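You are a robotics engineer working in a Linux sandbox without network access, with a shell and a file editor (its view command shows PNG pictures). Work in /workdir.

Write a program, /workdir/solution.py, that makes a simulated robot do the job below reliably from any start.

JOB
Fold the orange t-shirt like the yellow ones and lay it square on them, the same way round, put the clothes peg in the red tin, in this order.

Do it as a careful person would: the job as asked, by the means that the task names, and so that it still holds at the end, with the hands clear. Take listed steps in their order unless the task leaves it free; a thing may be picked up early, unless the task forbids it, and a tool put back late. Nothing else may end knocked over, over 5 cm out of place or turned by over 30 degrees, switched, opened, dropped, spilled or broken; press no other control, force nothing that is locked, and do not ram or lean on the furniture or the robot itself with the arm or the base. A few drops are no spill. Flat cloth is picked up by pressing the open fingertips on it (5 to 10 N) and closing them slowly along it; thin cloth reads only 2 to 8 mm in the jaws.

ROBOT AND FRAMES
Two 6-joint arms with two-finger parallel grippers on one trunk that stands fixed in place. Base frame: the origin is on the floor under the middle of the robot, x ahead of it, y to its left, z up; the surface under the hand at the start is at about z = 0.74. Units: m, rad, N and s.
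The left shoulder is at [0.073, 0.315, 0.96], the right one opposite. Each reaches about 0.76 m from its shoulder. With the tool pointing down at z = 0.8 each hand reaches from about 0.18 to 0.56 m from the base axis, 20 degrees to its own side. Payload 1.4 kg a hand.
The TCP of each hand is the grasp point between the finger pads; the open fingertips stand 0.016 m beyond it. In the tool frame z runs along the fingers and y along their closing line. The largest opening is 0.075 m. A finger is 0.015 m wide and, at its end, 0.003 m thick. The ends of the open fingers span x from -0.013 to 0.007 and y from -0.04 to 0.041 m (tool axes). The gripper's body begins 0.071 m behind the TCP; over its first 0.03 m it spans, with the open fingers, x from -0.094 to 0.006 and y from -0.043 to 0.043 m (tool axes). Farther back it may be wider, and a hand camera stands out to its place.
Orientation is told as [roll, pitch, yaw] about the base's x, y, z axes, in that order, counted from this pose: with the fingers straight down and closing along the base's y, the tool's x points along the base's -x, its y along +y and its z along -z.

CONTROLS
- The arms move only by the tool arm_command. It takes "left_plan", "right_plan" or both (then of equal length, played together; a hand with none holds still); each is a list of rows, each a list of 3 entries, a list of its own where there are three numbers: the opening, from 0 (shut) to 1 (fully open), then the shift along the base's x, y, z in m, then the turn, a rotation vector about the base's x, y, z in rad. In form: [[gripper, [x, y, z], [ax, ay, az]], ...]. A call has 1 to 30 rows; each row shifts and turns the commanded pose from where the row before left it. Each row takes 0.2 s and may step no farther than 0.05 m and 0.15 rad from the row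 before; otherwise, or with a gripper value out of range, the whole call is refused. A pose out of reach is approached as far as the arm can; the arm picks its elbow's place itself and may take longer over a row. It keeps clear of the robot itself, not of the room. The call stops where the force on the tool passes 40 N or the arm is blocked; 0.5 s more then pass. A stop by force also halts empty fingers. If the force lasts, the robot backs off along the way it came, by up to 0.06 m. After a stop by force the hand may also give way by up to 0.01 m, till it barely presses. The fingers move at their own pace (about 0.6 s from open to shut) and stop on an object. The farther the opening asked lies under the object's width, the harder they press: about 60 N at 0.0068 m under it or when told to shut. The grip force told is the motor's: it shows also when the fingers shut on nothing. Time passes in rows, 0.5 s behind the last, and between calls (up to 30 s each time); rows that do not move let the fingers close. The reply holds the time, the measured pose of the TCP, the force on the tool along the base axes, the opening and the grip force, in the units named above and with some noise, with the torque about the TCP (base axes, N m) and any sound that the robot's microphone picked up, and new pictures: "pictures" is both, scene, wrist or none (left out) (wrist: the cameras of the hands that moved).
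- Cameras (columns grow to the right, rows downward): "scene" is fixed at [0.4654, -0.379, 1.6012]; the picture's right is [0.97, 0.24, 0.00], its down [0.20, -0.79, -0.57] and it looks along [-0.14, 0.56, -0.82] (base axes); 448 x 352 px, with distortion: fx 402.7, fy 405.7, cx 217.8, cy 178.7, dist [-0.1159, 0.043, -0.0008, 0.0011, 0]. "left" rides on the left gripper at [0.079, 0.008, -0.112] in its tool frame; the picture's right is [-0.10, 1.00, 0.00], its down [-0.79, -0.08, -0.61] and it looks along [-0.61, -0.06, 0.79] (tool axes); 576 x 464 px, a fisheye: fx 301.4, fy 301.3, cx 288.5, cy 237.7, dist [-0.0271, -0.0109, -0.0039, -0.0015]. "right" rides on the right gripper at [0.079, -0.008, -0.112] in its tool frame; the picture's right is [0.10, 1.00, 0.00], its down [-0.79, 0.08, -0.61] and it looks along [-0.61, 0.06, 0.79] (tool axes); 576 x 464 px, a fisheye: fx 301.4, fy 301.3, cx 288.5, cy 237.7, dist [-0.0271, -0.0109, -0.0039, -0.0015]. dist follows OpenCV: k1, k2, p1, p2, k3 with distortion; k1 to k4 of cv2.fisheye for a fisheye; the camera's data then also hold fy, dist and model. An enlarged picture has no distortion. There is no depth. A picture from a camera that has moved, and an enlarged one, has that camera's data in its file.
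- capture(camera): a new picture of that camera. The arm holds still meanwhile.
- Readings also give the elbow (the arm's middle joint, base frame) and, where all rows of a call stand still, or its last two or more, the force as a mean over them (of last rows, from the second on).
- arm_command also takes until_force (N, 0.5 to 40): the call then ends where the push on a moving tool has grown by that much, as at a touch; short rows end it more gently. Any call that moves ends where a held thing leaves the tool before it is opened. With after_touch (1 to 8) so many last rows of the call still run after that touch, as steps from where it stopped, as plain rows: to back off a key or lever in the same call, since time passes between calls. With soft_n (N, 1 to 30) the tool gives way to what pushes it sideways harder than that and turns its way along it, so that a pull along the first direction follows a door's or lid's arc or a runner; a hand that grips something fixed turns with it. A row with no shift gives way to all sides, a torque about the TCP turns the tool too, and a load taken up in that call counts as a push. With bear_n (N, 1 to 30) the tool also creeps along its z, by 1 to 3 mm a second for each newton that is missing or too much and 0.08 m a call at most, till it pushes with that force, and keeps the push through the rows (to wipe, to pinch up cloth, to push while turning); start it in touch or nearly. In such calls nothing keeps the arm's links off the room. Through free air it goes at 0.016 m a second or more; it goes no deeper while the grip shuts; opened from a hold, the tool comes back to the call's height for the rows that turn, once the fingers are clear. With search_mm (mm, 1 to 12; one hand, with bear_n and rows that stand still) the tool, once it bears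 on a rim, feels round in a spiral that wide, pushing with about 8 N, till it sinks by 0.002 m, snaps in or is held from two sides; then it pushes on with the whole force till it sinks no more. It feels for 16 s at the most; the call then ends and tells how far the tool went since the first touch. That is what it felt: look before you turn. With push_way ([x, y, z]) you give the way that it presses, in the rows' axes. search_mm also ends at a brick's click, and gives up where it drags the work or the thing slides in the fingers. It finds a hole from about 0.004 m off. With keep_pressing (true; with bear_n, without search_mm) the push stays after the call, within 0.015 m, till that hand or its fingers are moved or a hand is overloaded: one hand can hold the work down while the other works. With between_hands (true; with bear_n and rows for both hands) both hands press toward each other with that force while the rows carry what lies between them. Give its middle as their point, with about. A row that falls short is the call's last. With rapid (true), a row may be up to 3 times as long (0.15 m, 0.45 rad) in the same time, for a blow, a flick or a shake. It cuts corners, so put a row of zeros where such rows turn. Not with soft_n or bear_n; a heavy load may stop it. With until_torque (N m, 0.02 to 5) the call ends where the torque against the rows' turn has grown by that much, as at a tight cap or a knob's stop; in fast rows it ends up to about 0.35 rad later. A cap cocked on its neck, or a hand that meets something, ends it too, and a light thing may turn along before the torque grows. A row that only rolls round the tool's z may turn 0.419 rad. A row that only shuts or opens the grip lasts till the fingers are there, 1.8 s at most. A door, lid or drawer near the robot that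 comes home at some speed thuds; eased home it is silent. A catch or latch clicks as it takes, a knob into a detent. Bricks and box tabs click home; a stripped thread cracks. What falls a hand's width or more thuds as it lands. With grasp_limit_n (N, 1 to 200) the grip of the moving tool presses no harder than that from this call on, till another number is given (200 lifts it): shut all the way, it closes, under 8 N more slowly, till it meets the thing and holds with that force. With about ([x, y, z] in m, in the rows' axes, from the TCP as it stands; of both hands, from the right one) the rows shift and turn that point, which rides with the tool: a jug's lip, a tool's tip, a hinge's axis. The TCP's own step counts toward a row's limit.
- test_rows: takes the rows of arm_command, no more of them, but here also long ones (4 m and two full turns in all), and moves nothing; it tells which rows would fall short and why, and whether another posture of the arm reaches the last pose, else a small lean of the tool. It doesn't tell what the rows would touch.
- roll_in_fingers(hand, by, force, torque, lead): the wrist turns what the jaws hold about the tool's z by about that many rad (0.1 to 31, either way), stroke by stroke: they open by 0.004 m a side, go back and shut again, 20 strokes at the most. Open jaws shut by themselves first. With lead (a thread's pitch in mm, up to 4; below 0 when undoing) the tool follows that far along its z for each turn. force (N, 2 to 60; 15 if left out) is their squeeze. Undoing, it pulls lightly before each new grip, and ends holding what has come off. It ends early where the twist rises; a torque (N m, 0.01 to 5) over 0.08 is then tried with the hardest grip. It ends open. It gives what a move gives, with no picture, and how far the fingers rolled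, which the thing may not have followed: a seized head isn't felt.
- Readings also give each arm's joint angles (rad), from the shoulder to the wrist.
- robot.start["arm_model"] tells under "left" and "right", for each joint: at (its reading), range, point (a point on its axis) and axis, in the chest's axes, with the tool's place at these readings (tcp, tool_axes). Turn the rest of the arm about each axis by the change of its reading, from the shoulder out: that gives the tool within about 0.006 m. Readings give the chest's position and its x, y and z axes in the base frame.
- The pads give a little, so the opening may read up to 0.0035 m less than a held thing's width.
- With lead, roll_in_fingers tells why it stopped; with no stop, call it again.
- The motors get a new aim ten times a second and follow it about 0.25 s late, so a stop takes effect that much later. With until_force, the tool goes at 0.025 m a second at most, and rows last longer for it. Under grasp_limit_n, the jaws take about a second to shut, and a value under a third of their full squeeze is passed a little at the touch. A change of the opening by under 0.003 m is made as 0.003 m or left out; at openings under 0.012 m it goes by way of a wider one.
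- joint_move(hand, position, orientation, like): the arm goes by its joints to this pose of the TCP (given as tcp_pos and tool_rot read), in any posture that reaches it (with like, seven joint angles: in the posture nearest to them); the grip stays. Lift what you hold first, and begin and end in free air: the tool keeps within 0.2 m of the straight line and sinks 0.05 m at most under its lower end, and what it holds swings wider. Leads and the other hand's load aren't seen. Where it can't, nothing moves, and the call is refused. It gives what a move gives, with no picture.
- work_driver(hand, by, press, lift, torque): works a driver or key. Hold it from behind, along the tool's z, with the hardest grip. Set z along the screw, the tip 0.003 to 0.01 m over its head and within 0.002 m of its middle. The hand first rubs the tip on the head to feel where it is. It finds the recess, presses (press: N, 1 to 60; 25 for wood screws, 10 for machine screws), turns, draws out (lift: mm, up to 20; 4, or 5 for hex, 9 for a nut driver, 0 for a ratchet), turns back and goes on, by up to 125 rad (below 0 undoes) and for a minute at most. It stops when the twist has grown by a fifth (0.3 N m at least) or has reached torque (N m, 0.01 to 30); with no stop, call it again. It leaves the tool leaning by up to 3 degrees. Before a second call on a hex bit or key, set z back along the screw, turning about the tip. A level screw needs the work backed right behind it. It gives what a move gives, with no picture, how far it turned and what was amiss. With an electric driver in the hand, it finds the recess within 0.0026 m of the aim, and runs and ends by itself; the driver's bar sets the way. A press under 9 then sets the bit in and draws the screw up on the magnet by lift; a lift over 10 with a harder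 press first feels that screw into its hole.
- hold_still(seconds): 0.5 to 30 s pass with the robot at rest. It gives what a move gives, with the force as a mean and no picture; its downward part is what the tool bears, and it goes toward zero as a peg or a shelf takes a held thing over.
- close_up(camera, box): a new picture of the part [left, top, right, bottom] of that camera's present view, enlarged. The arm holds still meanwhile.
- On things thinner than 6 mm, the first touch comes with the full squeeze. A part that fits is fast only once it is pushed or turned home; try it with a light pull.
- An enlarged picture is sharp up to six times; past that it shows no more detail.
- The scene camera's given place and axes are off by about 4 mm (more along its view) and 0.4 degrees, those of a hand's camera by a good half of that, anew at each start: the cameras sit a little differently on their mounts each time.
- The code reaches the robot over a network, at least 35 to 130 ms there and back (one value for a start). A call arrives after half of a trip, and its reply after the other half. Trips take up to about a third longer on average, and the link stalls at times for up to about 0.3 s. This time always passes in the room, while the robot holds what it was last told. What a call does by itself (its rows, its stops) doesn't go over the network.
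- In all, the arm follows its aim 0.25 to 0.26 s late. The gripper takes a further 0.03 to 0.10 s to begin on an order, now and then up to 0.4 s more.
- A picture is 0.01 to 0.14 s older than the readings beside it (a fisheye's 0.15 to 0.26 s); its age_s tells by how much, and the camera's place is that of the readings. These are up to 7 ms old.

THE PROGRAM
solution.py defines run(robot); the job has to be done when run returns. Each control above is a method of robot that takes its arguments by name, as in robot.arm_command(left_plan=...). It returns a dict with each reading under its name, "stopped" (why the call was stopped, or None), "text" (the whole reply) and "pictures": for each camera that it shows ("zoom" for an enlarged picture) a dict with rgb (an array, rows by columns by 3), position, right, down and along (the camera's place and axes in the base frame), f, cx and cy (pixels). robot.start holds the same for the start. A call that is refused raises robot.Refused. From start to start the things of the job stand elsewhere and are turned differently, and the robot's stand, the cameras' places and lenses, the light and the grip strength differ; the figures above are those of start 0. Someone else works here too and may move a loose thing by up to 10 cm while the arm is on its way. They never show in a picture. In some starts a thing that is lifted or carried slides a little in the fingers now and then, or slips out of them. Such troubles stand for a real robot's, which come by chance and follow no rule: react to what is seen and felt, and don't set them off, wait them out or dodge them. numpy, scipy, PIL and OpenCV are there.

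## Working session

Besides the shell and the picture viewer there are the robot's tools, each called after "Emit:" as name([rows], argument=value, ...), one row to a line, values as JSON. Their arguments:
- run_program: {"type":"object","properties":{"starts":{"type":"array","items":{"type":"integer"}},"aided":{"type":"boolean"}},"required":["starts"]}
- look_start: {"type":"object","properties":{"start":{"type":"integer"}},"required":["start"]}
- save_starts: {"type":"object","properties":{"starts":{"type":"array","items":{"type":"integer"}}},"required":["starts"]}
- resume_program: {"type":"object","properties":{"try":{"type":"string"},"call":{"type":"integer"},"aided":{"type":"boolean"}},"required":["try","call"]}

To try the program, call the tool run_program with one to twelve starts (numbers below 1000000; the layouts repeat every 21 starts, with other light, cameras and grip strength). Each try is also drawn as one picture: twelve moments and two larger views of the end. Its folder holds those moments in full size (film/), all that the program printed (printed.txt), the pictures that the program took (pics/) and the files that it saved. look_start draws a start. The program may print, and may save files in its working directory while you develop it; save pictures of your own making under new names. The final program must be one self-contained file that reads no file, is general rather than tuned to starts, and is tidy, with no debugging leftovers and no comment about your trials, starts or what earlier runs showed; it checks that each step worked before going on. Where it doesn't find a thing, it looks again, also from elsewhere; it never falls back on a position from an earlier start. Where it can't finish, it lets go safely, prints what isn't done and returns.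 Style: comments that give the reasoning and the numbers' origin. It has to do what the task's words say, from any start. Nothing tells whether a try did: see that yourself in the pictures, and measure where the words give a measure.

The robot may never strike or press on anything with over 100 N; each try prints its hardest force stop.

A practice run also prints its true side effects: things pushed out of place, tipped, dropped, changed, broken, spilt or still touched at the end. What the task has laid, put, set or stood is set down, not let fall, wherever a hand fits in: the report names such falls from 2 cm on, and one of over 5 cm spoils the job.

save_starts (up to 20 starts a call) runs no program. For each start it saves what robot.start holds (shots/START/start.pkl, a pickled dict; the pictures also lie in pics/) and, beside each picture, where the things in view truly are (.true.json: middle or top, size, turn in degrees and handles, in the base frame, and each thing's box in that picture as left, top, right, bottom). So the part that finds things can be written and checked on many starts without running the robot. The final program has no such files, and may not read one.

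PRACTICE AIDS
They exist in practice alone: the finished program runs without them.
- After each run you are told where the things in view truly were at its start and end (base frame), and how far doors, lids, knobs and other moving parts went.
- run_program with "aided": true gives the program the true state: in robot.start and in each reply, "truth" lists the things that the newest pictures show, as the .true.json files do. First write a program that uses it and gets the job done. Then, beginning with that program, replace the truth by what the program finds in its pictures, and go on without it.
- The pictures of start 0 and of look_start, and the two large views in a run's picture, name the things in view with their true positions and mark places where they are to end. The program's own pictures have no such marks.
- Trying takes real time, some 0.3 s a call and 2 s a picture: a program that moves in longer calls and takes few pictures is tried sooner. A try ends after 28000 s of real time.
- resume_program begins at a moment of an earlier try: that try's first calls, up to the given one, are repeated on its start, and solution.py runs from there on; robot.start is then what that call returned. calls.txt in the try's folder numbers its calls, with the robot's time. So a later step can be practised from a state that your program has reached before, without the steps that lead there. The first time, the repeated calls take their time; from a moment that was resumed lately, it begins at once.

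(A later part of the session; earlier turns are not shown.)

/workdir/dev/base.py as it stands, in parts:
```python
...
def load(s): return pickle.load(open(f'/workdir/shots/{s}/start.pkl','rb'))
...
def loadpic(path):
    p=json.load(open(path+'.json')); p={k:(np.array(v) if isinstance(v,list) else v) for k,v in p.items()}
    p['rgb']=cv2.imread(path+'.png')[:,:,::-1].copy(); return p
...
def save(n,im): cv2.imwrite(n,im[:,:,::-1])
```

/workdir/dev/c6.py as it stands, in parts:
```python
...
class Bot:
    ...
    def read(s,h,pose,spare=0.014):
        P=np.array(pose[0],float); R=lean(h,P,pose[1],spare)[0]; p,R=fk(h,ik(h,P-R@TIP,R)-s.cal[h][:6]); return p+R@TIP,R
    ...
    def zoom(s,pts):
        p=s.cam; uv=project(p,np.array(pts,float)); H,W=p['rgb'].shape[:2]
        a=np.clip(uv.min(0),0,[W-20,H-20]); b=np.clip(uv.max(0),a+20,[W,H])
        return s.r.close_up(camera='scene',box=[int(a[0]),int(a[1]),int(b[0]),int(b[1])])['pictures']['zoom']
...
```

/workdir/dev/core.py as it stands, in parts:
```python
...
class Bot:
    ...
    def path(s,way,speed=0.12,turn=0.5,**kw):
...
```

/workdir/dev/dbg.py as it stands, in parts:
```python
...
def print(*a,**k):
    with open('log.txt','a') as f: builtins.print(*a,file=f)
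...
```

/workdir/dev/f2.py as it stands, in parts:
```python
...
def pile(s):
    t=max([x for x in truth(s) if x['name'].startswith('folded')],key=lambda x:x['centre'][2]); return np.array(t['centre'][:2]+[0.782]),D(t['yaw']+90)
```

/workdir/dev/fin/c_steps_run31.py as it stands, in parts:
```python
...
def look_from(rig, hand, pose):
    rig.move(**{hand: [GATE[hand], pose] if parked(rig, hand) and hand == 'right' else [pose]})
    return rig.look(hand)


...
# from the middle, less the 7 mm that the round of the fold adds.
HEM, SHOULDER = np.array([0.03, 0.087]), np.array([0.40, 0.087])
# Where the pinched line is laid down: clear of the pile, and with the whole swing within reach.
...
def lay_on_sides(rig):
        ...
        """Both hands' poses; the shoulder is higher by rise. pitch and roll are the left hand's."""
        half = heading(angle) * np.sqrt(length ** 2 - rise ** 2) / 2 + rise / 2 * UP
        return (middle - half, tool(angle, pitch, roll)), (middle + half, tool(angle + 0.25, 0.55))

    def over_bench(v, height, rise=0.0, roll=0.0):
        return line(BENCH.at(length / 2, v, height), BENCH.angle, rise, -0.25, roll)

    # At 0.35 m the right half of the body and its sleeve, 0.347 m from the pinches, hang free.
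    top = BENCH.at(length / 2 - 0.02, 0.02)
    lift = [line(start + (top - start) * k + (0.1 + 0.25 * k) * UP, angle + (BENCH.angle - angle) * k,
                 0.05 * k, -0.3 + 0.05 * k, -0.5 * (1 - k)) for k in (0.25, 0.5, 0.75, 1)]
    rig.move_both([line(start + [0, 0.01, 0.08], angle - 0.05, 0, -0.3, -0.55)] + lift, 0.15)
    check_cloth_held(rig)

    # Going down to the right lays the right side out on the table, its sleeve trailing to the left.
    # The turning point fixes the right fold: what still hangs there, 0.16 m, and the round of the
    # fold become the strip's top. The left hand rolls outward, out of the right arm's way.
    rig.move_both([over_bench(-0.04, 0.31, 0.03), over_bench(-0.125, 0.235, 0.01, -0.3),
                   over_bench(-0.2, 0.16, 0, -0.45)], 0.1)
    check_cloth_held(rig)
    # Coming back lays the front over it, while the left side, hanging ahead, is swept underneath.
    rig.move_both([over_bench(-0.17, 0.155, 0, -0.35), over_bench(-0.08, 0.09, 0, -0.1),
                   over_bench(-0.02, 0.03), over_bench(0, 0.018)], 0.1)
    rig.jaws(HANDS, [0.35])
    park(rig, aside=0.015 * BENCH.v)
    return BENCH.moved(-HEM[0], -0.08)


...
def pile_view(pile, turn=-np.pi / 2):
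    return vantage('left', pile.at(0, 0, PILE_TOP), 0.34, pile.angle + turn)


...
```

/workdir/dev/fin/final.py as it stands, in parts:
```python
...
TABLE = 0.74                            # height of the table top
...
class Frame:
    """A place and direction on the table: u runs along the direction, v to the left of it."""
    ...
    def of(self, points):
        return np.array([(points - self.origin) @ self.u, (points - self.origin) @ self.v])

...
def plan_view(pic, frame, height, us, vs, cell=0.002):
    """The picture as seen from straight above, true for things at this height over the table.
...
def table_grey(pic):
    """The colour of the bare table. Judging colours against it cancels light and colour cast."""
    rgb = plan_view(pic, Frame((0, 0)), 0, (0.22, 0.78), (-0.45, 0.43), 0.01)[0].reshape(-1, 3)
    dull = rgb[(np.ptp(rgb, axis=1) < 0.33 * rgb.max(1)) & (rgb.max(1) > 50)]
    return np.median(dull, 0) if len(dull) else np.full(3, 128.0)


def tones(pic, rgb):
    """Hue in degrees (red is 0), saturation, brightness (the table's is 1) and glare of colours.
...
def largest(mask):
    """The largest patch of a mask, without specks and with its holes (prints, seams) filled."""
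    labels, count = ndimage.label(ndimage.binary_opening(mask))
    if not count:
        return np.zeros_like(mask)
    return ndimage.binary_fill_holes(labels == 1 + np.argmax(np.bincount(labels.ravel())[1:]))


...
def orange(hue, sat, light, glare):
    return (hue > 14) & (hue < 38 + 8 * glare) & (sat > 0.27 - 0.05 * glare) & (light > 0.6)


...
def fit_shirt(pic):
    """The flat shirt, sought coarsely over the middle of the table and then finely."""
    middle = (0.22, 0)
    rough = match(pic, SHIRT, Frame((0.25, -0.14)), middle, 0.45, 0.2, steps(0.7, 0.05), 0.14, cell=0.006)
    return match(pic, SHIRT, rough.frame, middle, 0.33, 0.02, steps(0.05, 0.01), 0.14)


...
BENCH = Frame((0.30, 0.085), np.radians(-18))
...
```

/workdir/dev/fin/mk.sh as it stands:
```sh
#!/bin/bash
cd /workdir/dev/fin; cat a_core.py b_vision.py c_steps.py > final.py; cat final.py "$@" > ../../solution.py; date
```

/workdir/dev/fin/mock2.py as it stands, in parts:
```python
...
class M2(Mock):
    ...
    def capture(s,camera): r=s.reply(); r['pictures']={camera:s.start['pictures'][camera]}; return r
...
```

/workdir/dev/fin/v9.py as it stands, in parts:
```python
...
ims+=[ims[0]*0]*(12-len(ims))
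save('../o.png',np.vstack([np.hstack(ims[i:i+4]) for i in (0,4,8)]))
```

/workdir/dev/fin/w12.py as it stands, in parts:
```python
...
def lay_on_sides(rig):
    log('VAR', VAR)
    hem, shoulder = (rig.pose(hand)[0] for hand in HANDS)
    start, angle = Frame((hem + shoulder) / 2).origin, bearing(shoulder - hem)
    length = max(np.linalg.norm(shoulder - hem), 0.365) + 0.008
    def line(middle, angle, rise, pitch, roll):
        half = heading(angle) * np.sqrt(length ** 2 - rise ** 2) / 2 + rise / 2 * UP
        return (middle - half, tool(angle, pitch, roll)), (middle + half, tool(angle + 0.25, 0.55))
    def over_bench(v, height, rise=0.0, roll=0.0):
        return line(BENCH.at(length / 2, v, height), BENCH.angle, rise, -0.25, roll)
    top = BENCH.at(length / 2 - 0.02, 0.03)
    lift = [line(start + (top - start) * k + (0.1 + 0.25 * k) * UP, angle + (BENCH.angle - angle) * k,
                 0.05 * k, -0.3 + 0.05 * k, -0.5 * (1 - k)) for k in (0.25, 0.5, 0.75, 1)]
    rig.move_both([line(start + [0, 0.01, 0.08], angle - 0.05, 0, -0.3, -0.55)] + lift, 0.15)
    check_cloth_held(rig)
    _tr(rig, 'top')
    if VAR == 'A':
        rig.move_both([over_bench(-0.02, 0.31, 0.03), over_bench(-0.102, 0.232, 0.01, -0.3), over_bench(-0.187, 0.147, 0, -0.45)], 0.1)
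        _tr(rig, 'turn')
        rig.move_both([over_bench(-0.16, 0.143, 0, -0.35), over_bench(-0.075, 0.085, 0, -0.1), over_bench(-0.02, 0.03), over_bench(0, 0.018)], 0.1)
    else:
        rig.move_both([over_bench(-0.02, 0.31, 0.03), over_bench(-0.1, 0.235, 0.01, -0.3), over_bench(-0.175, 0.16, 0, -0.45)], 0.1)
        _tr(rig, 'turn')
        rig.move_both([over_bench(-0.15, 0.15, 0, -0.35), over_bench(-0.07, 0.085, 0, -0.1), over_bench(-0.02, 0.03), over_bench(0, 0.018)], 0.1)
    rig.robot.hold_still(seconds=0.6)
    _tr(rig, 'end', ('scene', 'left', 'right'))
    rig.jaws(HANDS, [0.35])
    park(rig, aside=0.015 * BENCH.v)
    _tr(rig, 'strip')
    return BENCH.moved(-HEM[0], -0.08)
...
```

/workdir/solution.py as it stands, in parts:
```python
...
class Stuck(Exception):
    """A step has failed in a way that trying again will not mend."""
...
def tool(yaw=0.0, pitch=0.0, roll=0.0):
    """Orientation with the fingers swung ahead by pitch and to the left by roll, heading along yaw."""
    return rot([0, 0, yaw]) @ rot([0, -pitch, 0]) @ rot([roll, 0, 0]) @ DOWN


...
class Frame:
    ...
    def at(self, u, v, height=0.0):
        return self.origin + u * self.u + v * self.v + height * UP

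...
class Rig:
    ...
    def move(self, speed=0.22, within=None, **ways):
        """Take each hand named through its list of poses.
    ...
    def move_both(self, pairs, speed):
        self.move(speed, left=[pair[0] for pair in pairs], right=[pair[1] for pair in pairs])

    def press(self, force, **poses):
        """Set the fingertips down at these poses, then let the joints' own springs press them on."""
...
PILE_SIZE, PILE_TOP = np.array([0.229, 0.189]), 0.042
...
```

View /workdir/dev/o1.png

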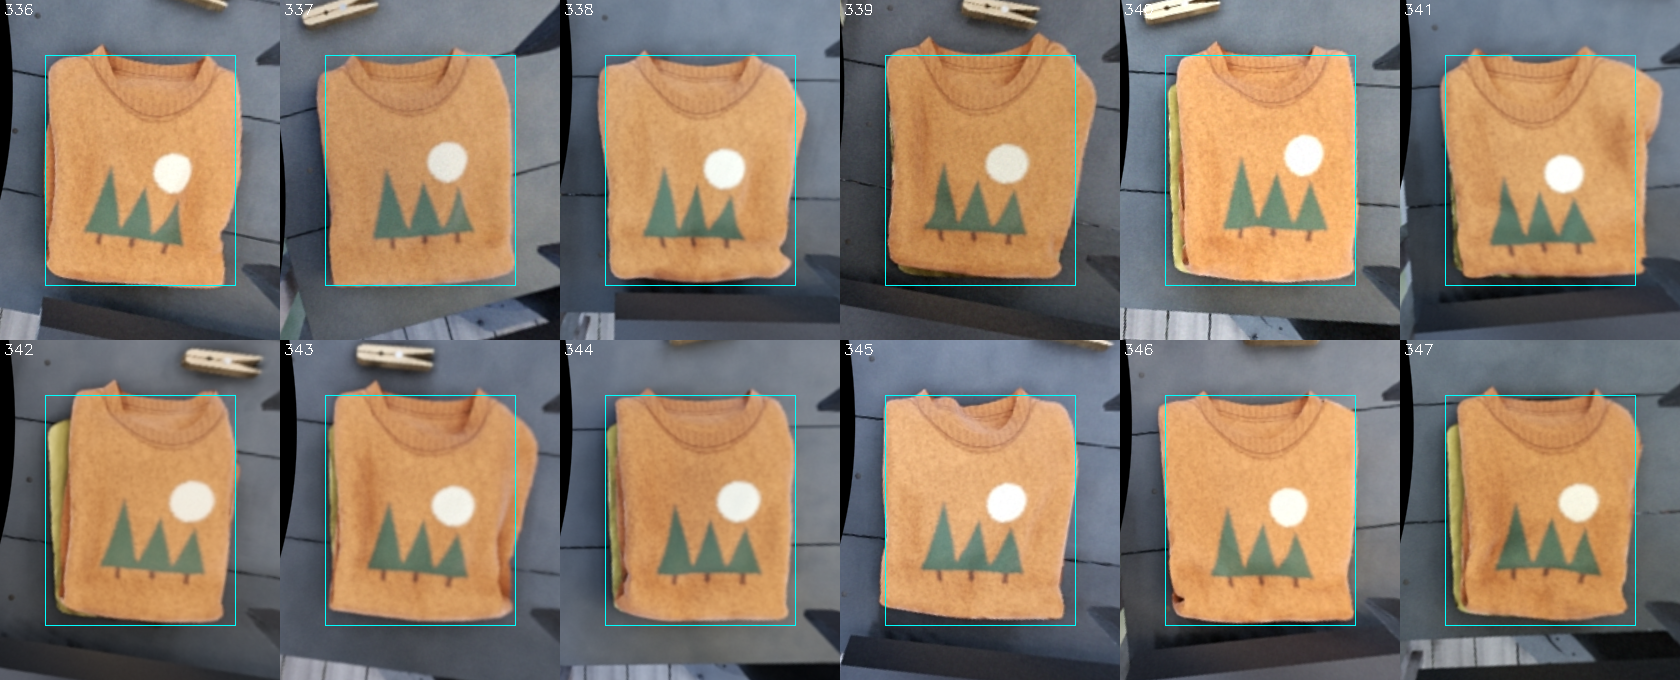

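View /workdir/dev/o2.png

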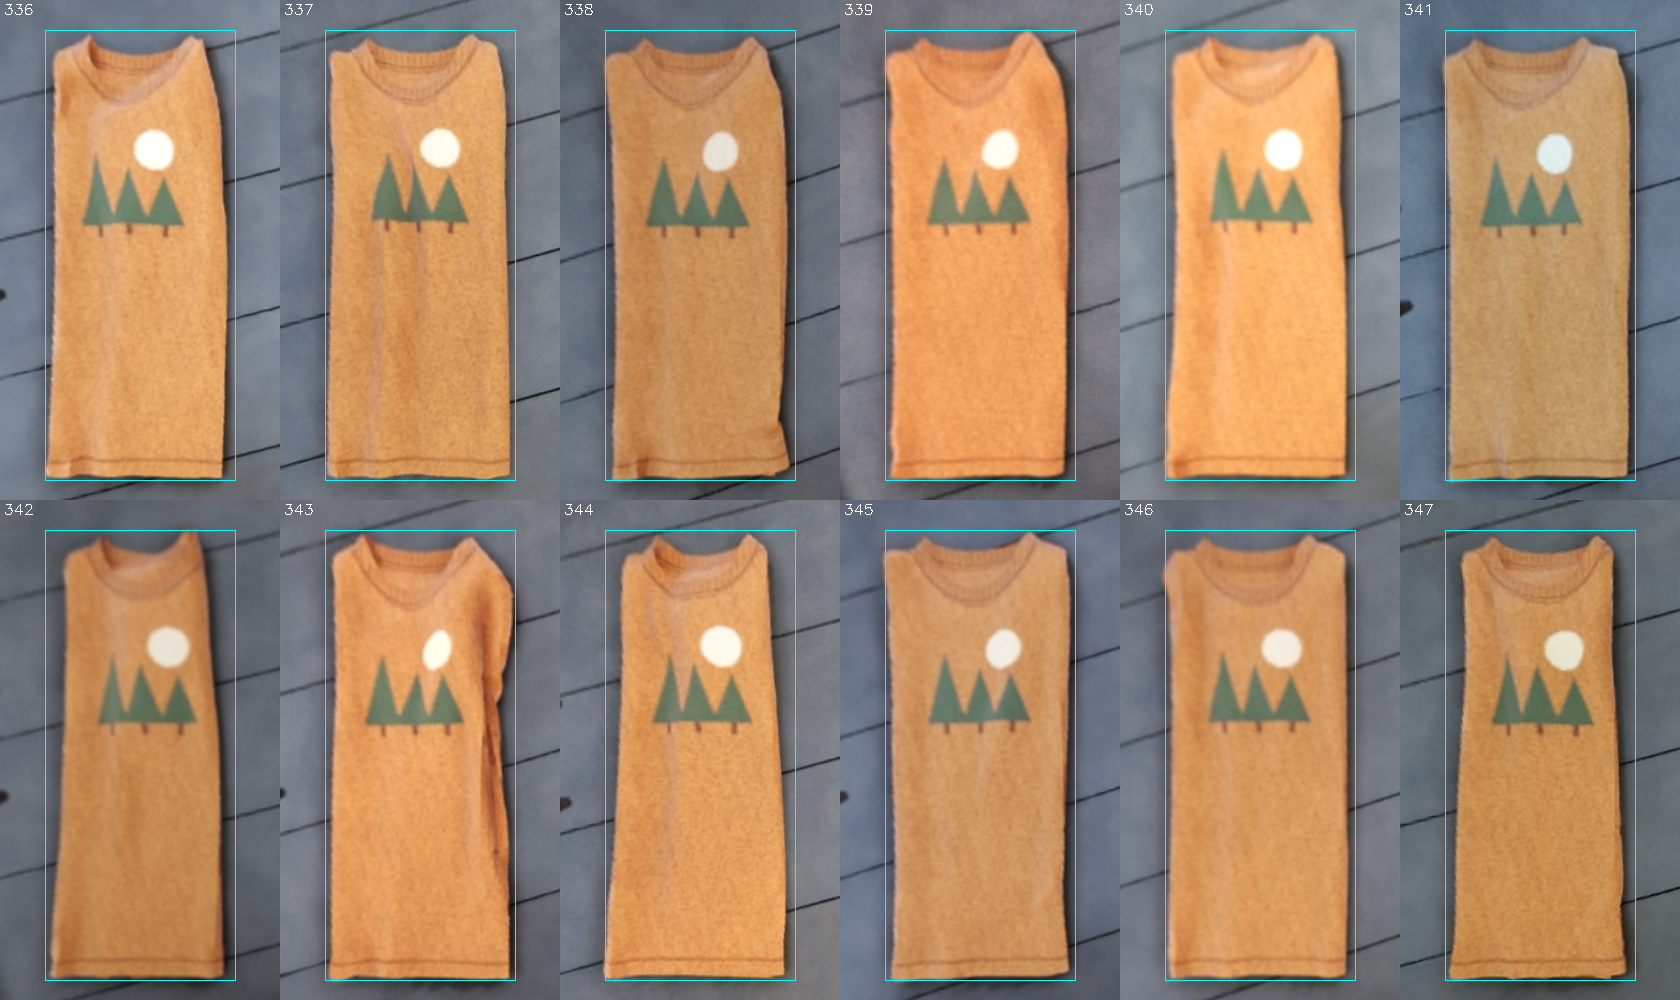

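View /workdir/dev/o3.png

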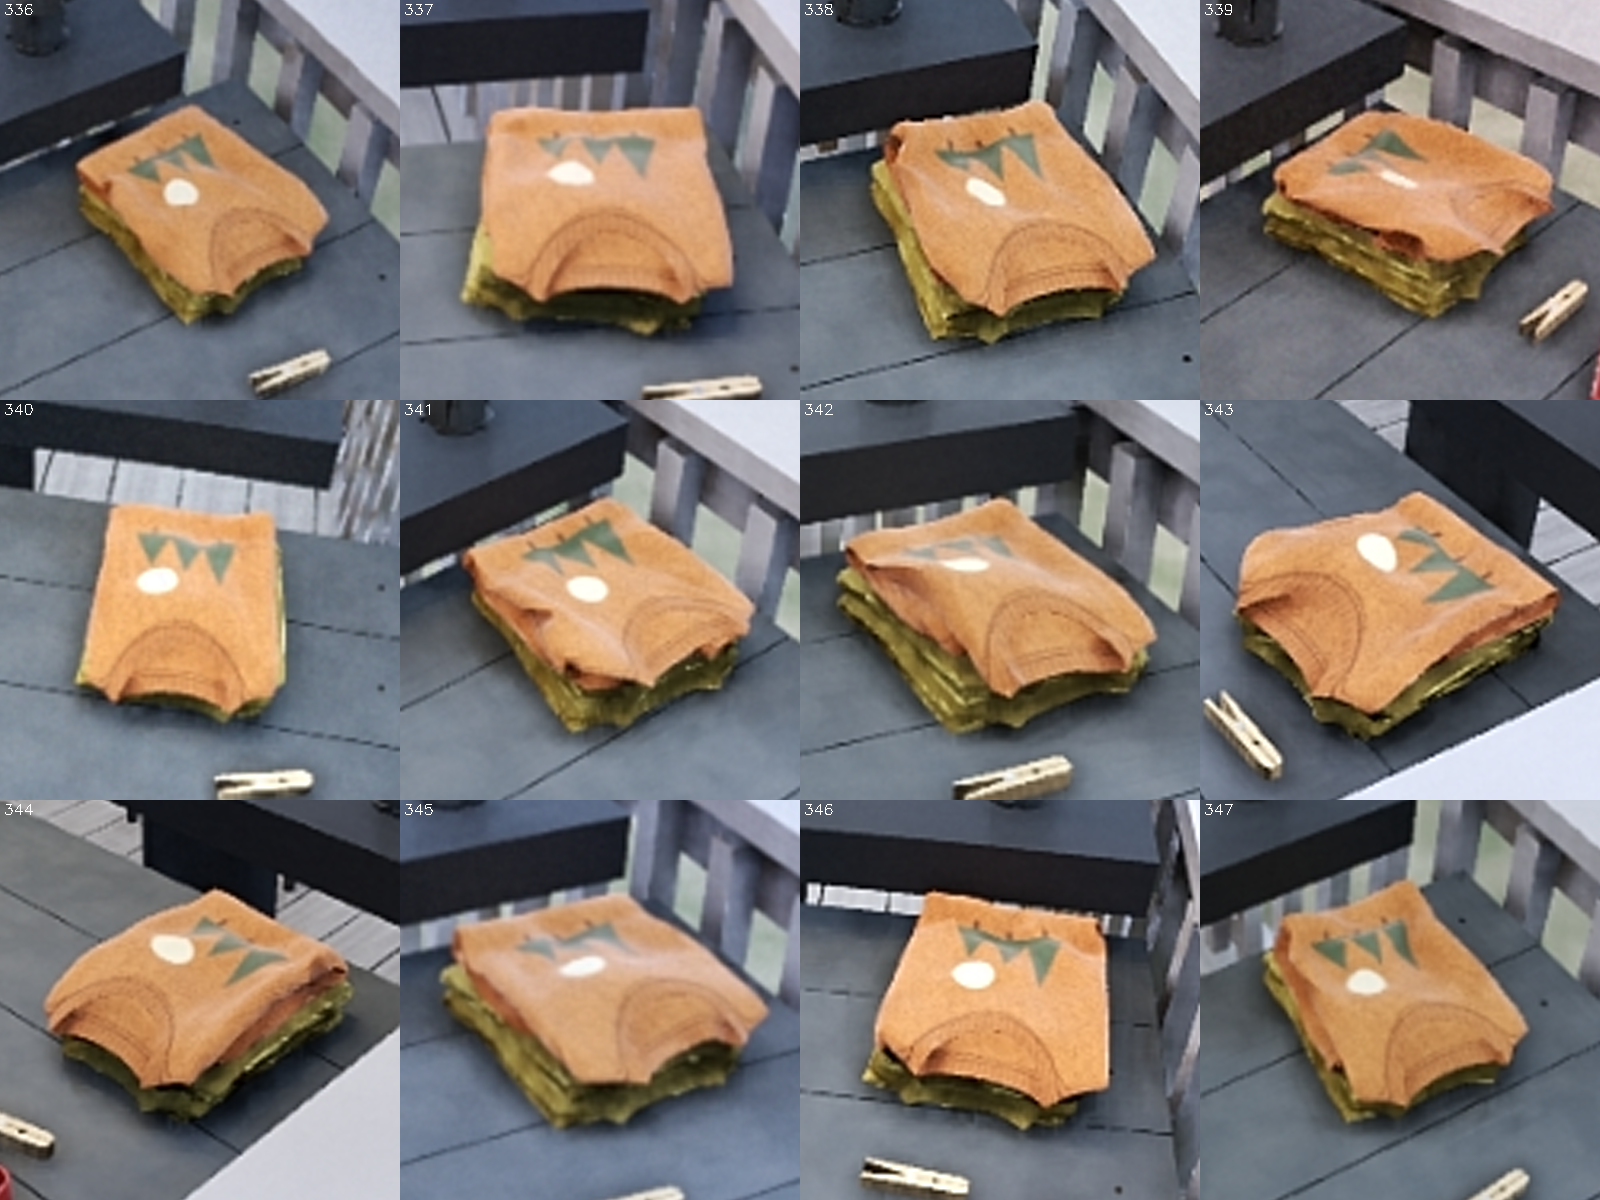

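```bash
cd /workdir/dev/fin; cat > s2.py <<'E'
import sys,pickle,glob; sys.path.insert(0,'..')
from base import loadpic,save
from final import *
np.set_printoptions(linewidth=200,suppress=True)
ims=[]
for d in sorted(glob.glob(f'/workdir/runs/{sys.argv[1]}_start*')):
    E=pickle.load(open(d+'/ex.pkl','rb'))
    def B(p): 
        p=np.array(p); return (np.r_[BENCH.of(p),p[2]-TABLE]*1e3).round().astype(int).tolist()
    print(d[-3:],E['var'])
    for tag in ('top','turn','end','strip'):
        if tag in E: print('  ',tag.ljust(5),'hemR',B(E[tag]['own_corners'][1]),'slvR',B(E[tag]['own_corners'][2]),'hemL',B(E[tag]['own_corners'][0]),'slvL',B(E[tag]['own_corners'][3]),'neck',B(E[tag]['neck']),*(['hands',*[B(h[0]) for h in E[tag+'_hands']]] if tag in('turn','end') else []))
E
python3 s2.py 032 | grep -v top
```

```text
336 B
   turn  hemR [-19, -106, 2] slvR [314, -54, 1] hemL [-18, -167, 86] slvL [325, -143, 8] neck [400, -156, 81] hands [5, -175, 158] [369, -177, 156]
   end   hemR [-13, -92, 2] slvR [315, -44, 1] hemL [-15, -54, 2] slvL [332, -107, 5] neck [408, -45, 2] hands [5, -3, 18] [372, 3, 24]
   strip hemR [-13, -92, 2] slvR [315, -44, 1] hemL [-14, -54, 2] slvL [332, -108, 5] neck [408, -47, 2]
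337 B
   turn  hemR [-23, -94, 2] slvR [323, -3, 4] hemL [-22, -168, 97] slvL [318, -155, 6] neck [393, -141, 79] hands [2, -176, 157] [366, -176, 154]
   end   hemR [-17, -90, 2] slvR [325, 13, 1] hemL [-19, -41, 2] slvL [325, -120, 8] neck [407, -50, 2] hands [3, -1, 17] [369, -1, 27]
   strip hemR [-16, -89, 1] slvR [323, 13, 1] hemL [-16, -40, 2] slvL [325, -121, 7] neck [407, -53, 2]
338 B
   turn  hemR [-7, -112, 2] slvR [332, -21, 3] hemL [-10, -169, 100] slvL [337, -135, 24] neck [414, -166, 82] hands [5, -178, 162] [371, -177, 156]
   end   hemR [0, -81, 2] slvR [334, 0, 1] hemL [-4, -42, 2] slvL [346, -103, 6] neck [422, -64, 8] hands [5, -2, 19] [372, -1, 23]
   strip hemR [1, -81, 2] slvR [334, 0, 1] hemL [-3, -43, 2] slvL [346, -104, 6] neck [422, -68, 2]
339 A
   turn  hemR [-10, -79, 2] slvR [328, -9, 3] hemL [-18, -167, 89] slvL [325, -131, 7] neck [406, -180, 76] hands [2, -187, 148] [370, -189, 148]
   end   hemR [-8, -66, 2] slvR [330, 11, 1] hemL [-20, -37, 5] slvL [329, -106, 5] neck [410, -46, 2] hands [4, -1, 18] [371, -2, 25]
   strip hemR [-8, -66, 2] slvR [329, 11, 1] hemL [-18, -36, 5] slvL [329, -107, 5] neck [411, -48, 2]
340 A
   turn  hemR [-23, -102, 2] slvR [319, -47, 1] hemL [-25, -183, 90] slvL [317, -169, 5] neck [401, -206, 62] hands [3, -187, 146] [369, -190, 142]
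   end   hemR [-15, -81, 2] slvR [320, -31, 1] hemL [-17, -44, 2] slvL [323, -141, 6] neck [413, -79, 6] hands [5, -4, 19] [371, -2, 22]
   strip hemR [-15, -81, 2] slvR [319, -30, 1] hemL [-17, -42, 2] slvL [322, -141, 5] neck [411, -80, 2]
341 B
   turn  hemR [-1, -89, 2] slvR [344, -22, 6] hemL [-14, -163, 95] slvL [333, -128, 8] neck [415, -161, 94] hands [2, -173, 157] [368, -176, 155]
   end   hemR [3, -83, 1] slvR [347, -2, 1] hemL [-8, -45, 2] slvL [339, -111, 5] neck [422, -37, 12] hands [5, -3, 20] [371, 3, 31]
   strip hemR [6, -82, 1] slvR [347, -3, 1] hemL [-3, -43, 2] slvL [340, -110, 5] neck [424, -41, 2]
342 A
   turn  hemR [-25, -81, 2] slvR [312, -46, 1] hemL [-24, -174, 85] slvL [315, -118, 10] neck [404, -164, 66] hands [3, -184, 145] [370, -189, 142]
   end   hemR [-23, -69, 2] slvR [313, -41, 1] hemL [-25, -44, 2] slvL [321, -88, 7] neck [408, -51, 5] hands [5, -2, 19] [370, 0, 23]
   strip hemR [-20, -68, 2] slvR [314, -41, 1] hemL [-21, -43, 2] slvL [321, -89, 6] neck [406, -53, 2]
343 B
   turn  hemR [-14, -96, 2] slvR [332, -29, 6] hemL [-16, -160, 92] slvL [324, -121, 26] neck [410, -164, 93] hands [2, -178, 161] [371, -173, 160]
   end   hemR [-9, -92, 2] slvR [335, -17, 1] hemL [-13, -55, 5] slvL [332, -101, 16] neck [413, -53, 2] hands [3, -4, 18] [372, -3, 19]
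   strip hemR [-10, -93, 2] slvR [332, -17, 1] hemL [-13, -56, 2] slvL [330, -102, 15] neck [413, -58, 2]
344 A
   turn  hemR [-20, -99, 2] slvR [323, -44, 1] hemL [-22, -179, 90] slvL [319, -141, 6] neck [402, -177, 80] hands [4, -191, 147] [369, -190, 145]
   end   hemR [-15, -73, 2] slvR [326, -23, 1] hemL [-17, -36, 2] slvL [327, -102, 5] neck [409, -42, 4] hands [6, -3, 20] [375, 1, 30]
   strip hemR [-12, -72, 2] slvR [327, -22, 1] hemL [-12, -33, 2] slvL [328, -101, 5] neck [410, -45, 2]
345 B
   turn  hemR [-9, -91, 2] slvR [335, -30, 4] hemL [-21, -170, 87] slvL [330, -156, 13] neck [402, -170, 90] hands [6, -176, 160] [371, -177, 164]
   end   hemR [-13, -80, 2] slvR [339, -13, 1] hemL [-18, -56, 9] slvL [331, -133, 8] neck [406, -67, 10] hands [4, -3, 18] [371, -2, 26]
   strip hemR [-13, -80, 2] slvR [336, -13, 1] hemL [-18, -56, 8] slvL [332, -134, 8] neck [406, -70, 2]
346 A
   turn  hemR [-12, -103, 2] slvR [329, -45, 2] hemL [-20, -190, 87] slvL [328, -163, 9] neck [404, -177, 81] hands [2, -189, 146] [370, -188, 149]
   end   hemR [-10, -90, 1] slvR [324, -22, 1] hemL [-14, -47, 2] slvL [334, -132, 5] neck [414, -71, 8] hands [5, -2, 19] [373, -1, 24]
   strip hemR [-10, -90, 1] slvR [323, -22, 1] hemL [-13, -46, 2] slvL [334, -133, 5] neck [414, -74, 2]
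347 A
   turn  hemR [-26, -99, 2] slvR [315, -45, 1] hemL [-33, -175, 80] slvL [310, -140, 5] neck [398, -186, 74] hands [5, -188, 149] [369, -192, 144]
   end   hemR [-24, -86, 2] slvR [318, -35, 1] hemL [-30, -57, 2] slvL [317, -111, 5] neck [403, -56, 2] hands [5, -3, 17] [370, 0, 25]
   strip hemR [-19, -83, 2] slvR [319, -35, 1] hemL [-22, -55, 2] slvL [320, -110, 5] neck [405, -57, 2]
```

```bash
cd /workdir/dev/fin; cat > s3.py <<'E'
import sys,pickle,glob; sys.path.insert(0,'..')
from base import loadpic,save
from final import *
rows=[]
for n in sys.argv[2:]:
    E=pickle.load(open(f'/workdir/runs/{sys.argv[1]}_start{n}/ex.pkl','rb')); P=E['pics']
    ims=[cv2.resize(P[k]['rgb'],(400,320)) for k in (('top','scene'),('turn','scene'),('end','scene'),('end','left'),('end','right'))]
    cv2.putText(ims[0],n,(3,14),0,0.5,(255,255,255),1)
    rows.append(np.hstack(ims))
save('../o.png',np.vstack(rows))
E
python3 s3.py 032 342 343 346
```

```text
(no output)
```

View /workdir/dev/o.png

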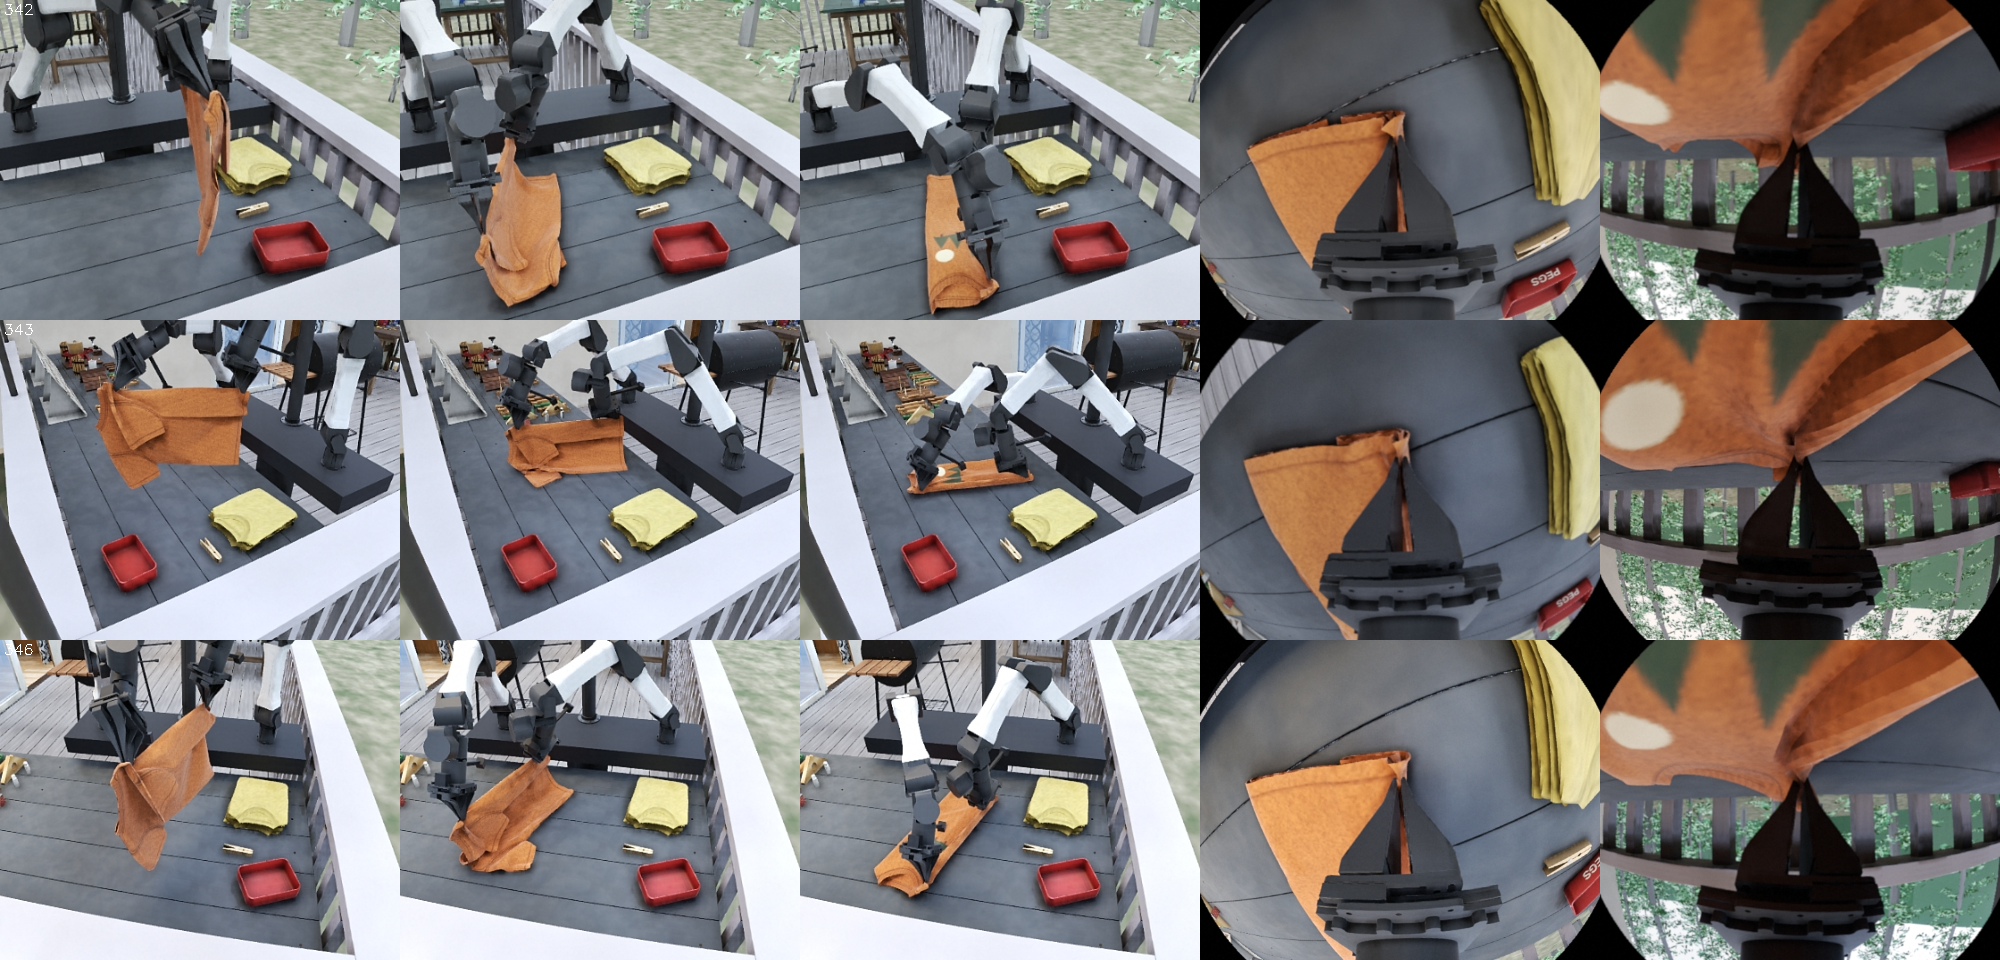

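```bash
cd /workdir/dev/fin; cat > s4.py <<'E'
import sys,pickle,glob,re,os; sys.path.insert(0,'..')
from base import loadpic,save
from final import *
def sunpos(pic,F,h,us,vs,ulim):
    rgb,u,v=plan_view(pic,F,h,us,vs,0.001); hue,sat,light,glare=tones(pic,rgb); m=largest(orange(hue,sat,light,glare))
    s0=np.median(sat[m]); sun=largest(m&(sat<0.55*s0)&(light>0.9*np.median(light[m]))&(u>ulim[0])&(u<ulim[1]))
    return m,u,v,sun
if __name__=='__main__':
  for r in sys.argv[1:]:
    for d in sorted(glob.glob(f'/workdir/runs/{r}_start*')):
        K=dict(pickle.load(open(d+'/kept.pkl','rb'))); pic=K['fit_strip'][0][0]
        var=pickle.load(open(d+'/ex.pkl','rb'))['var'] if os.path.exists(d+'/ex.pkl') else '-'
        m,u,v,sun=sunpos(pic,BENCH,0.008,(-0.08,0.48),(-0.26,0.08),(0.22,0.37))
        def e(x): i=int((x+0.08)*1e3); return v[i][m[i]].max()*1e3,v[i][m[i]].min()*1e3
        su,sv=u[sun].mean(),v[sun].mean()*1e3
        a=K['lies_square'][0]; M,U,V,S=sunpos(a[0],Frame(*a[1]['frame']),0.06,(-0.17,0.17),(-0.17,0.17),(-0.05,0.07)); far=M&(U>0); pv=V[S].mean()*1e3
        L,R=e(su+0.03)
        print(r,d[-3:],var,'hem %4.0f %4.0f'%e(0.01),' mid %4.0f %4.0f'%e(0.19),' sh %4.0f %4.0f'%(L,R),' sun %4.0f %4.0f'%(su*1e3,sv),' sunL %4.0f sunR %4.0f'%(L-sv,sv-R),' | packet L %4.0f R %4.0f w %4.0f sunL %4.0f sunR %4.0f'%(V[far].max()*1e3,V[far].min()*1e3,np.ptp(V[far])*1e3,V[far].max()*1e3-pv,pv-V[far].min()*1e3))
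E
python3 s4.py 027 031 032; python3 - <<'E'
import sys; sys.path.insert(0,'..')
from s4 import *
for n in (336,337,338):
    d=f'/workdir/runs/032_start{n}'; p=loadpic(sorted(glob.glob(d+'/pics/*zoom.png'))[0][:-4]); p['grey']=table_grey(loadpic(sorted(glob.glob(d+'/pics/*scene.png'))[0][:-4]))
    F=fit_shirt(p).frame; m,u,v,sun=sunpos(p,F,0.003,(-0.02,0.48),(-0.3,0.3),(0.25,0.4)); print(u[sun].mean(),v[sun].mean())
E
```

```text
027 300 - hem   25 -165  mid   26 -165  sh   29 -158  sun  309  -85  sunL  114 sunR   73  | packet L   91 R -114 w  205 sunL  122 sunR   83
027 301 - hem   12 -171  mid   16 -165  sh   22 -156  sun  306  -93  sunL  115 sunR   63  | packet L   88 R  -89 w  177 sunL  122 sunR   55
027 302 - hem   21 -183  mid   19 -178  sh   24 -166  sun  309  -88  sunL  112 sunR   78  | packet L   96 R -110 w  206 sunL  124 sunR   82
027 303 - hem   20 -166  mid   16 -173  sh   20 -166  sun  303  -95  sunL  115 sunR   71  | packet L  106 R -101 w  207 sunL  131 sunR   76
027 304 - hem   21 -163  mid   18 -165  sh   21 -163  sun  307  -92  sunL  113 sunR   71  | packet L   94 R -121 w  215 sunL  124 sunR   91
027 305 - hem   16 -179  mid   21 -179  sh   24 -174  sun  294  -91  sunL  115 sunR   83  | packet L  107 R -121 w  228 sunL  129 sunR   99
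027 306 - hem   12 -166  mid   15 -163  sh   19 -162  sun  303  -94  sunL  113 sunR   68  | packet L   96 R  -98 w  194 sunL  124 sunR   70
027 307 - hem   20 -162  mid   26 -173  sh   27 -168  sun  298  -84  sunL  111 sunR   84  | packet L  101 R -112 w  213 sunL  138 sunR   75
027 308 - hem   20 -166  mid   23 -173  sh   31 -168  sun  303  -85  sunL  116 sunR   83  | packet L  105 R -119 w  224 sunL  130 sunR   94
027 309 - hem   11 -175  mid   18 -166  sh   21 -166  sun  305  -83  sunL  104 sunR   83  | packet L   95 R -102 w  197 sunL  111 sunR   86
027 310 - hem   19 -173  mid   24 -165  sh   31 -158  sun  307  -85  sunL  116 sunR   73  | packet L  103 R  -98 w  201 sunL  126 sunR   75
027 311 - hem   16 -165  mid   22 -163  sh   27 -157  sun  304  -84  sunL  111 sunR   73  | packet L   94 R -123 w  217 sunL  122 sunR   95
031 316 - hem   20 -159  mid   19 -164  sh   22 -156  sun  314  -91  sunL  113 sunR   65  | packet L  100 R -101 w  201 sunL  127 sunR   74
031 317 - hem   19 -168  mid   17 -166  sh   21 -160  sun  304  -94  sunL  115 sunR   66  | packet L   93 R  -94 w  187 sunL  117 sunR   70
031 318 - hem   22 -172  mid   24 -172  sh   28 -163  sun  306  -87  sunL  115 sunR   76  | packet L  101 R -119 w  220 sunL  122 sunR   98
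031 320 - hem   23 -173  mid   23 -175  sh   28 -168  sun  304  -86  sunL  114 sunR   82  | packet L  106 R -118 w  224 sunL  132 sunR   92
031 322 - hem   15 -174  mid   15 -164  sh   20 -156  sun  307  -93  sunL  113 sunR   63  | packet L   95 R  -93 w  188 sunL  126 sunR   62
031 324 - hem   20 -170  mid   24 -172  sh   27 -176  sun  301  -87  sunL  114 sunR   89  | packet L  111 R -122 w  233 sunL  122 sunR  111
031 328 - hem   14 -169  mid   21 -168  sh   29 -163  sun  296  -87  sunL  116 sunR   76  | packet L   91 R -126 w  217 sunL  122 sunR   95
031 329 - hem   28 -168  mid   22 -166  sh   26 -161  sun  304  -91  sunL  117 sunR   70  | packet L   95 R  -96 w  191 sunL  124 sunR   67
031 330 - hem   14 -174  mid   15 -174  sh   20 -168  sun  307  -93  sunL  113 sunR   75  | packet L  112 R -102 w  214 sunL  129 sunR   85
031 331 - hem   11 -174  mid   15 -157  sh   23 -148  sun  306  -88  sunL  111 sunR   60  | packet L   95 R  -86 w  181 sunL  123 sunR   58
031 332 - hem   21 -171  mid   21 -176  sh   24 -168  sun  309  -89  sunL  113 sunR   79  | packet L  105 R -118 w  223 sunL  122 sunR  101
031 335 - hem   21 -167  mid   21 -164  sh   24 -150  sun  312  -85  sunL  109 sunR   65  | packet L   95 R  -97 w  192 sunL  130 sunR   62
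032 336 B hem   18 -158  mid   20 -154  sh   29 -139  sun  308  -74  sunL  103 sunR   65  | packet L   95 R  -97 w  192 sunL  125 sunR   67
032 337 B hem   19 -166  mid   21 -157  sh   27 -151  sun  306  -85  sunL  112 sunR   66  | packet L  101 R  -87 w  188 sunL  126 sunR   62
032 338 B hem   21 -153  mid   19 -153  sh   24 -151  sun  310  -87  sunL  111 sunR   64  | packet L  101 R -101 w  202 sunL  123 sunR   79
032 339 A hem   22 -151  mid   20 -157  sh   20 -158  sun  307  -90  sunL  110 sunR   68  | packet L   94 R -111 w  205 sunL  118 sunR   87
032 340 A hem   17 -164  mid   14 -158  sh   21 -149  sun  308  -91  sunL  112 sunR   58  | packet L   84 R  -92 w  176 sunL  125 sunR   51
032 341 B hem   24 -155  mid   26 -154  sh   32 -152  sun  310  -77  sunL  109 sunR   75  | packet L   99 R -117 w  216 sunL  120 sunR   96
032 342 A hem   25 -148  mid   21 -138  sh   23 -122  sun  312  -81  sunL  104 sunR   41  | packet L   78 R  -95 w  173 sunL  126 sunR   47
032 343 B hem   15 -164  mid   18 -152  sh   19 -159  sun  302  -85  sunL  104 sunR   74  | packet L   88 R -113 w  201 sunL  119 sunR   82
032 344 A hem   24 -159  mid   20 -145  sh   24 -129  sun  316  -79  sunL  103 sunR   50  | packet L   85 R  -90 w  175 sunL  120 sunR   55
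032 345 B hem   10 -163  mid   15 -160  sh   21 -161  sun  303  -94  sunL  115 sunR   67  | packet L   97 R  -93 w  190 sunL  121 sunR   69
032 346 A hem   16 -162  mid   17 -161  sh   22 -158  sun  311  -92  sunL  114 sunR   66  | packet L  100 R  -93 w  193 sunL  126 sunR   67
032 347 A hem   18 -155  mid   20 -141  sh   21 -128  sun  310  -81  sunL  102 sunR   47  | packet L   83 R  -97 w  180 sunL  119 sunR   61Traceback (most recent call last):
  File "<stdin>", line 2, in <module>
  File "/workdir/dev/fin/../s4.py", line 12, in <module>
    PARK={'left':(np.array([0.3,0.36,0.95]),tool(0)),'right':(np.array([0.22,-0.52,0.93]),tool(-0.9))}
                  ^^
NameError: name 'np' is not defined
```

```bash
cd /workdir/dev/fin; mv s1.py q1.py; mv s2.py q2.py; mv s3.py q3.py; mv s4.py q4.py
python3 - <<'E'
import re
s=open('c_steps.py').read()
s=s.replace("HEM, SHOULDER = np.array([0.03, 0.087]), np.array([0.40, 0.087])","HEM, SHOULDER = np.array([0.03, 0.086]), np.array([0.40, 0.086])")
s=s.replace("top = BENCH.at(length / 2 - 0.02, 0.02)","top = BENCH.at(length / 2 - 0.02, 0.03)")
s=s.replace("""    rig.move_both([over_bench(-0.04, 0.31, 0.03), over_bench(-0.125, 0.235, 0.01, -0.3),
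                   over_bench(-0.2, 0.16, 0, -0.45)], 0.1)""","""    rig.move_both([over_bench(-0.02, 0.31, 0.03), over_bench(-0.1, 0.234, 0.01, -0.3),
                   over_bench(-0.174, 0.158, 0, -0.45)], 0.1)""")
s=s.replace("""    rig.move_both([over_bench(-0.17, 0.155, 0, -0.35), over_bench(-0.08, 0.09, 0, -0.1),""","""    rig.move_both([over_bench(-0.15, 0.15, 0, -0.35), over_bench(-0.07, 0.087, 0, -0.1),""")
open('c_steps.py','w').write(s)
E
diff c_steps_run31.py c_steps.py
cat > w2.py <<'E'


# ---- experiment: extra pats
EX = {'var': '-'}
def _tr(rig, tag, pile):
    p = look_from(rig, 'left', pile_view(pile))
    r = rig.robot.capture(camera='left')
    EX.setdefault('pics', {})[tag] = p; EX['pile'] = (pile.origin, pile.angle)
    for t in r.get('truth') or []:
        if 'orange' in t['name']: EX[tag] = t
    pickle.dump(EX, open('ex.pkl', 'wb'))
def stow_peg(rig, pile):
    _tr(rig, 'before', pile)
    rig.grip['left'] = 1.0
    for tag, spots in (('shoulder', [(0.05, -0.045)]), ('middle', [(0.05, 0.04), (-0.02, -0.04), (-0.02, 0.04)])):
        R = tool(pile.angle, -0.1)
        for u, v in spots:
            rig.move(0.15, left=[(pile.at(u, v, PILE_TOP + height), R) for height in (0.1, 0.035)])
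            rig.press(3.0, left=(pile.at(u, v, PILE_TOP + 0.012), R))
            rig.move(0.1, left=[(pile.at(u, v, PILE_TOP + 0.08), R)])
        _tr(rig, tag, pile)
    raise Stuck('experiment: peg step left out')
E
cat w1.py w2.py > w12.py; ./mk.sh w12.py; python3 -c "import ast;ast.parse(open('/workdir/solution.py').read())"
```

```text
122c122
< HEM, SHOULDER = np.array([0.03, 0.087]), np.array([0.40, 0.087])
---
> HEM, SHOULDER = np.array([0.03, 0.086]), np.array([0.40, 0.086])
229c229
<     top = BENCH.at(length / 2 - 0.02, 0.02)
---
>     top = BENCH.at(length / 2 - 0.02, 0.03)
238,239c238,239
<     rig.move_both([over_bench(-0.04, 0.31, 0.03), over_bench(-0.125, 0.235, 0.01, -0.3),
<                    over_bench(-0.2, 0.16, 0, -0.45)], 0.1)
---
>     rig.move_both([over_bench(-0.02, 0.31, 0.03), over_bench(-0.1, 0.234, 0.01, -0.3),
>                    over_bench(-0.174, 0.158, 0, -0.45)], 0.1)
242c242
<     rig.move_both([over_bench(-0.17, 0.155, 0, -0.35), over_bench(-0.08, 0.09, 0, -0.1),
---
>     rig.move_both([over_bench(-0.15, 0.15, 0, -0.35), over_bench(-0.07, 0.087, 0, -0.1),
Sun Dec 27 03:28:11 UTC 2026
```

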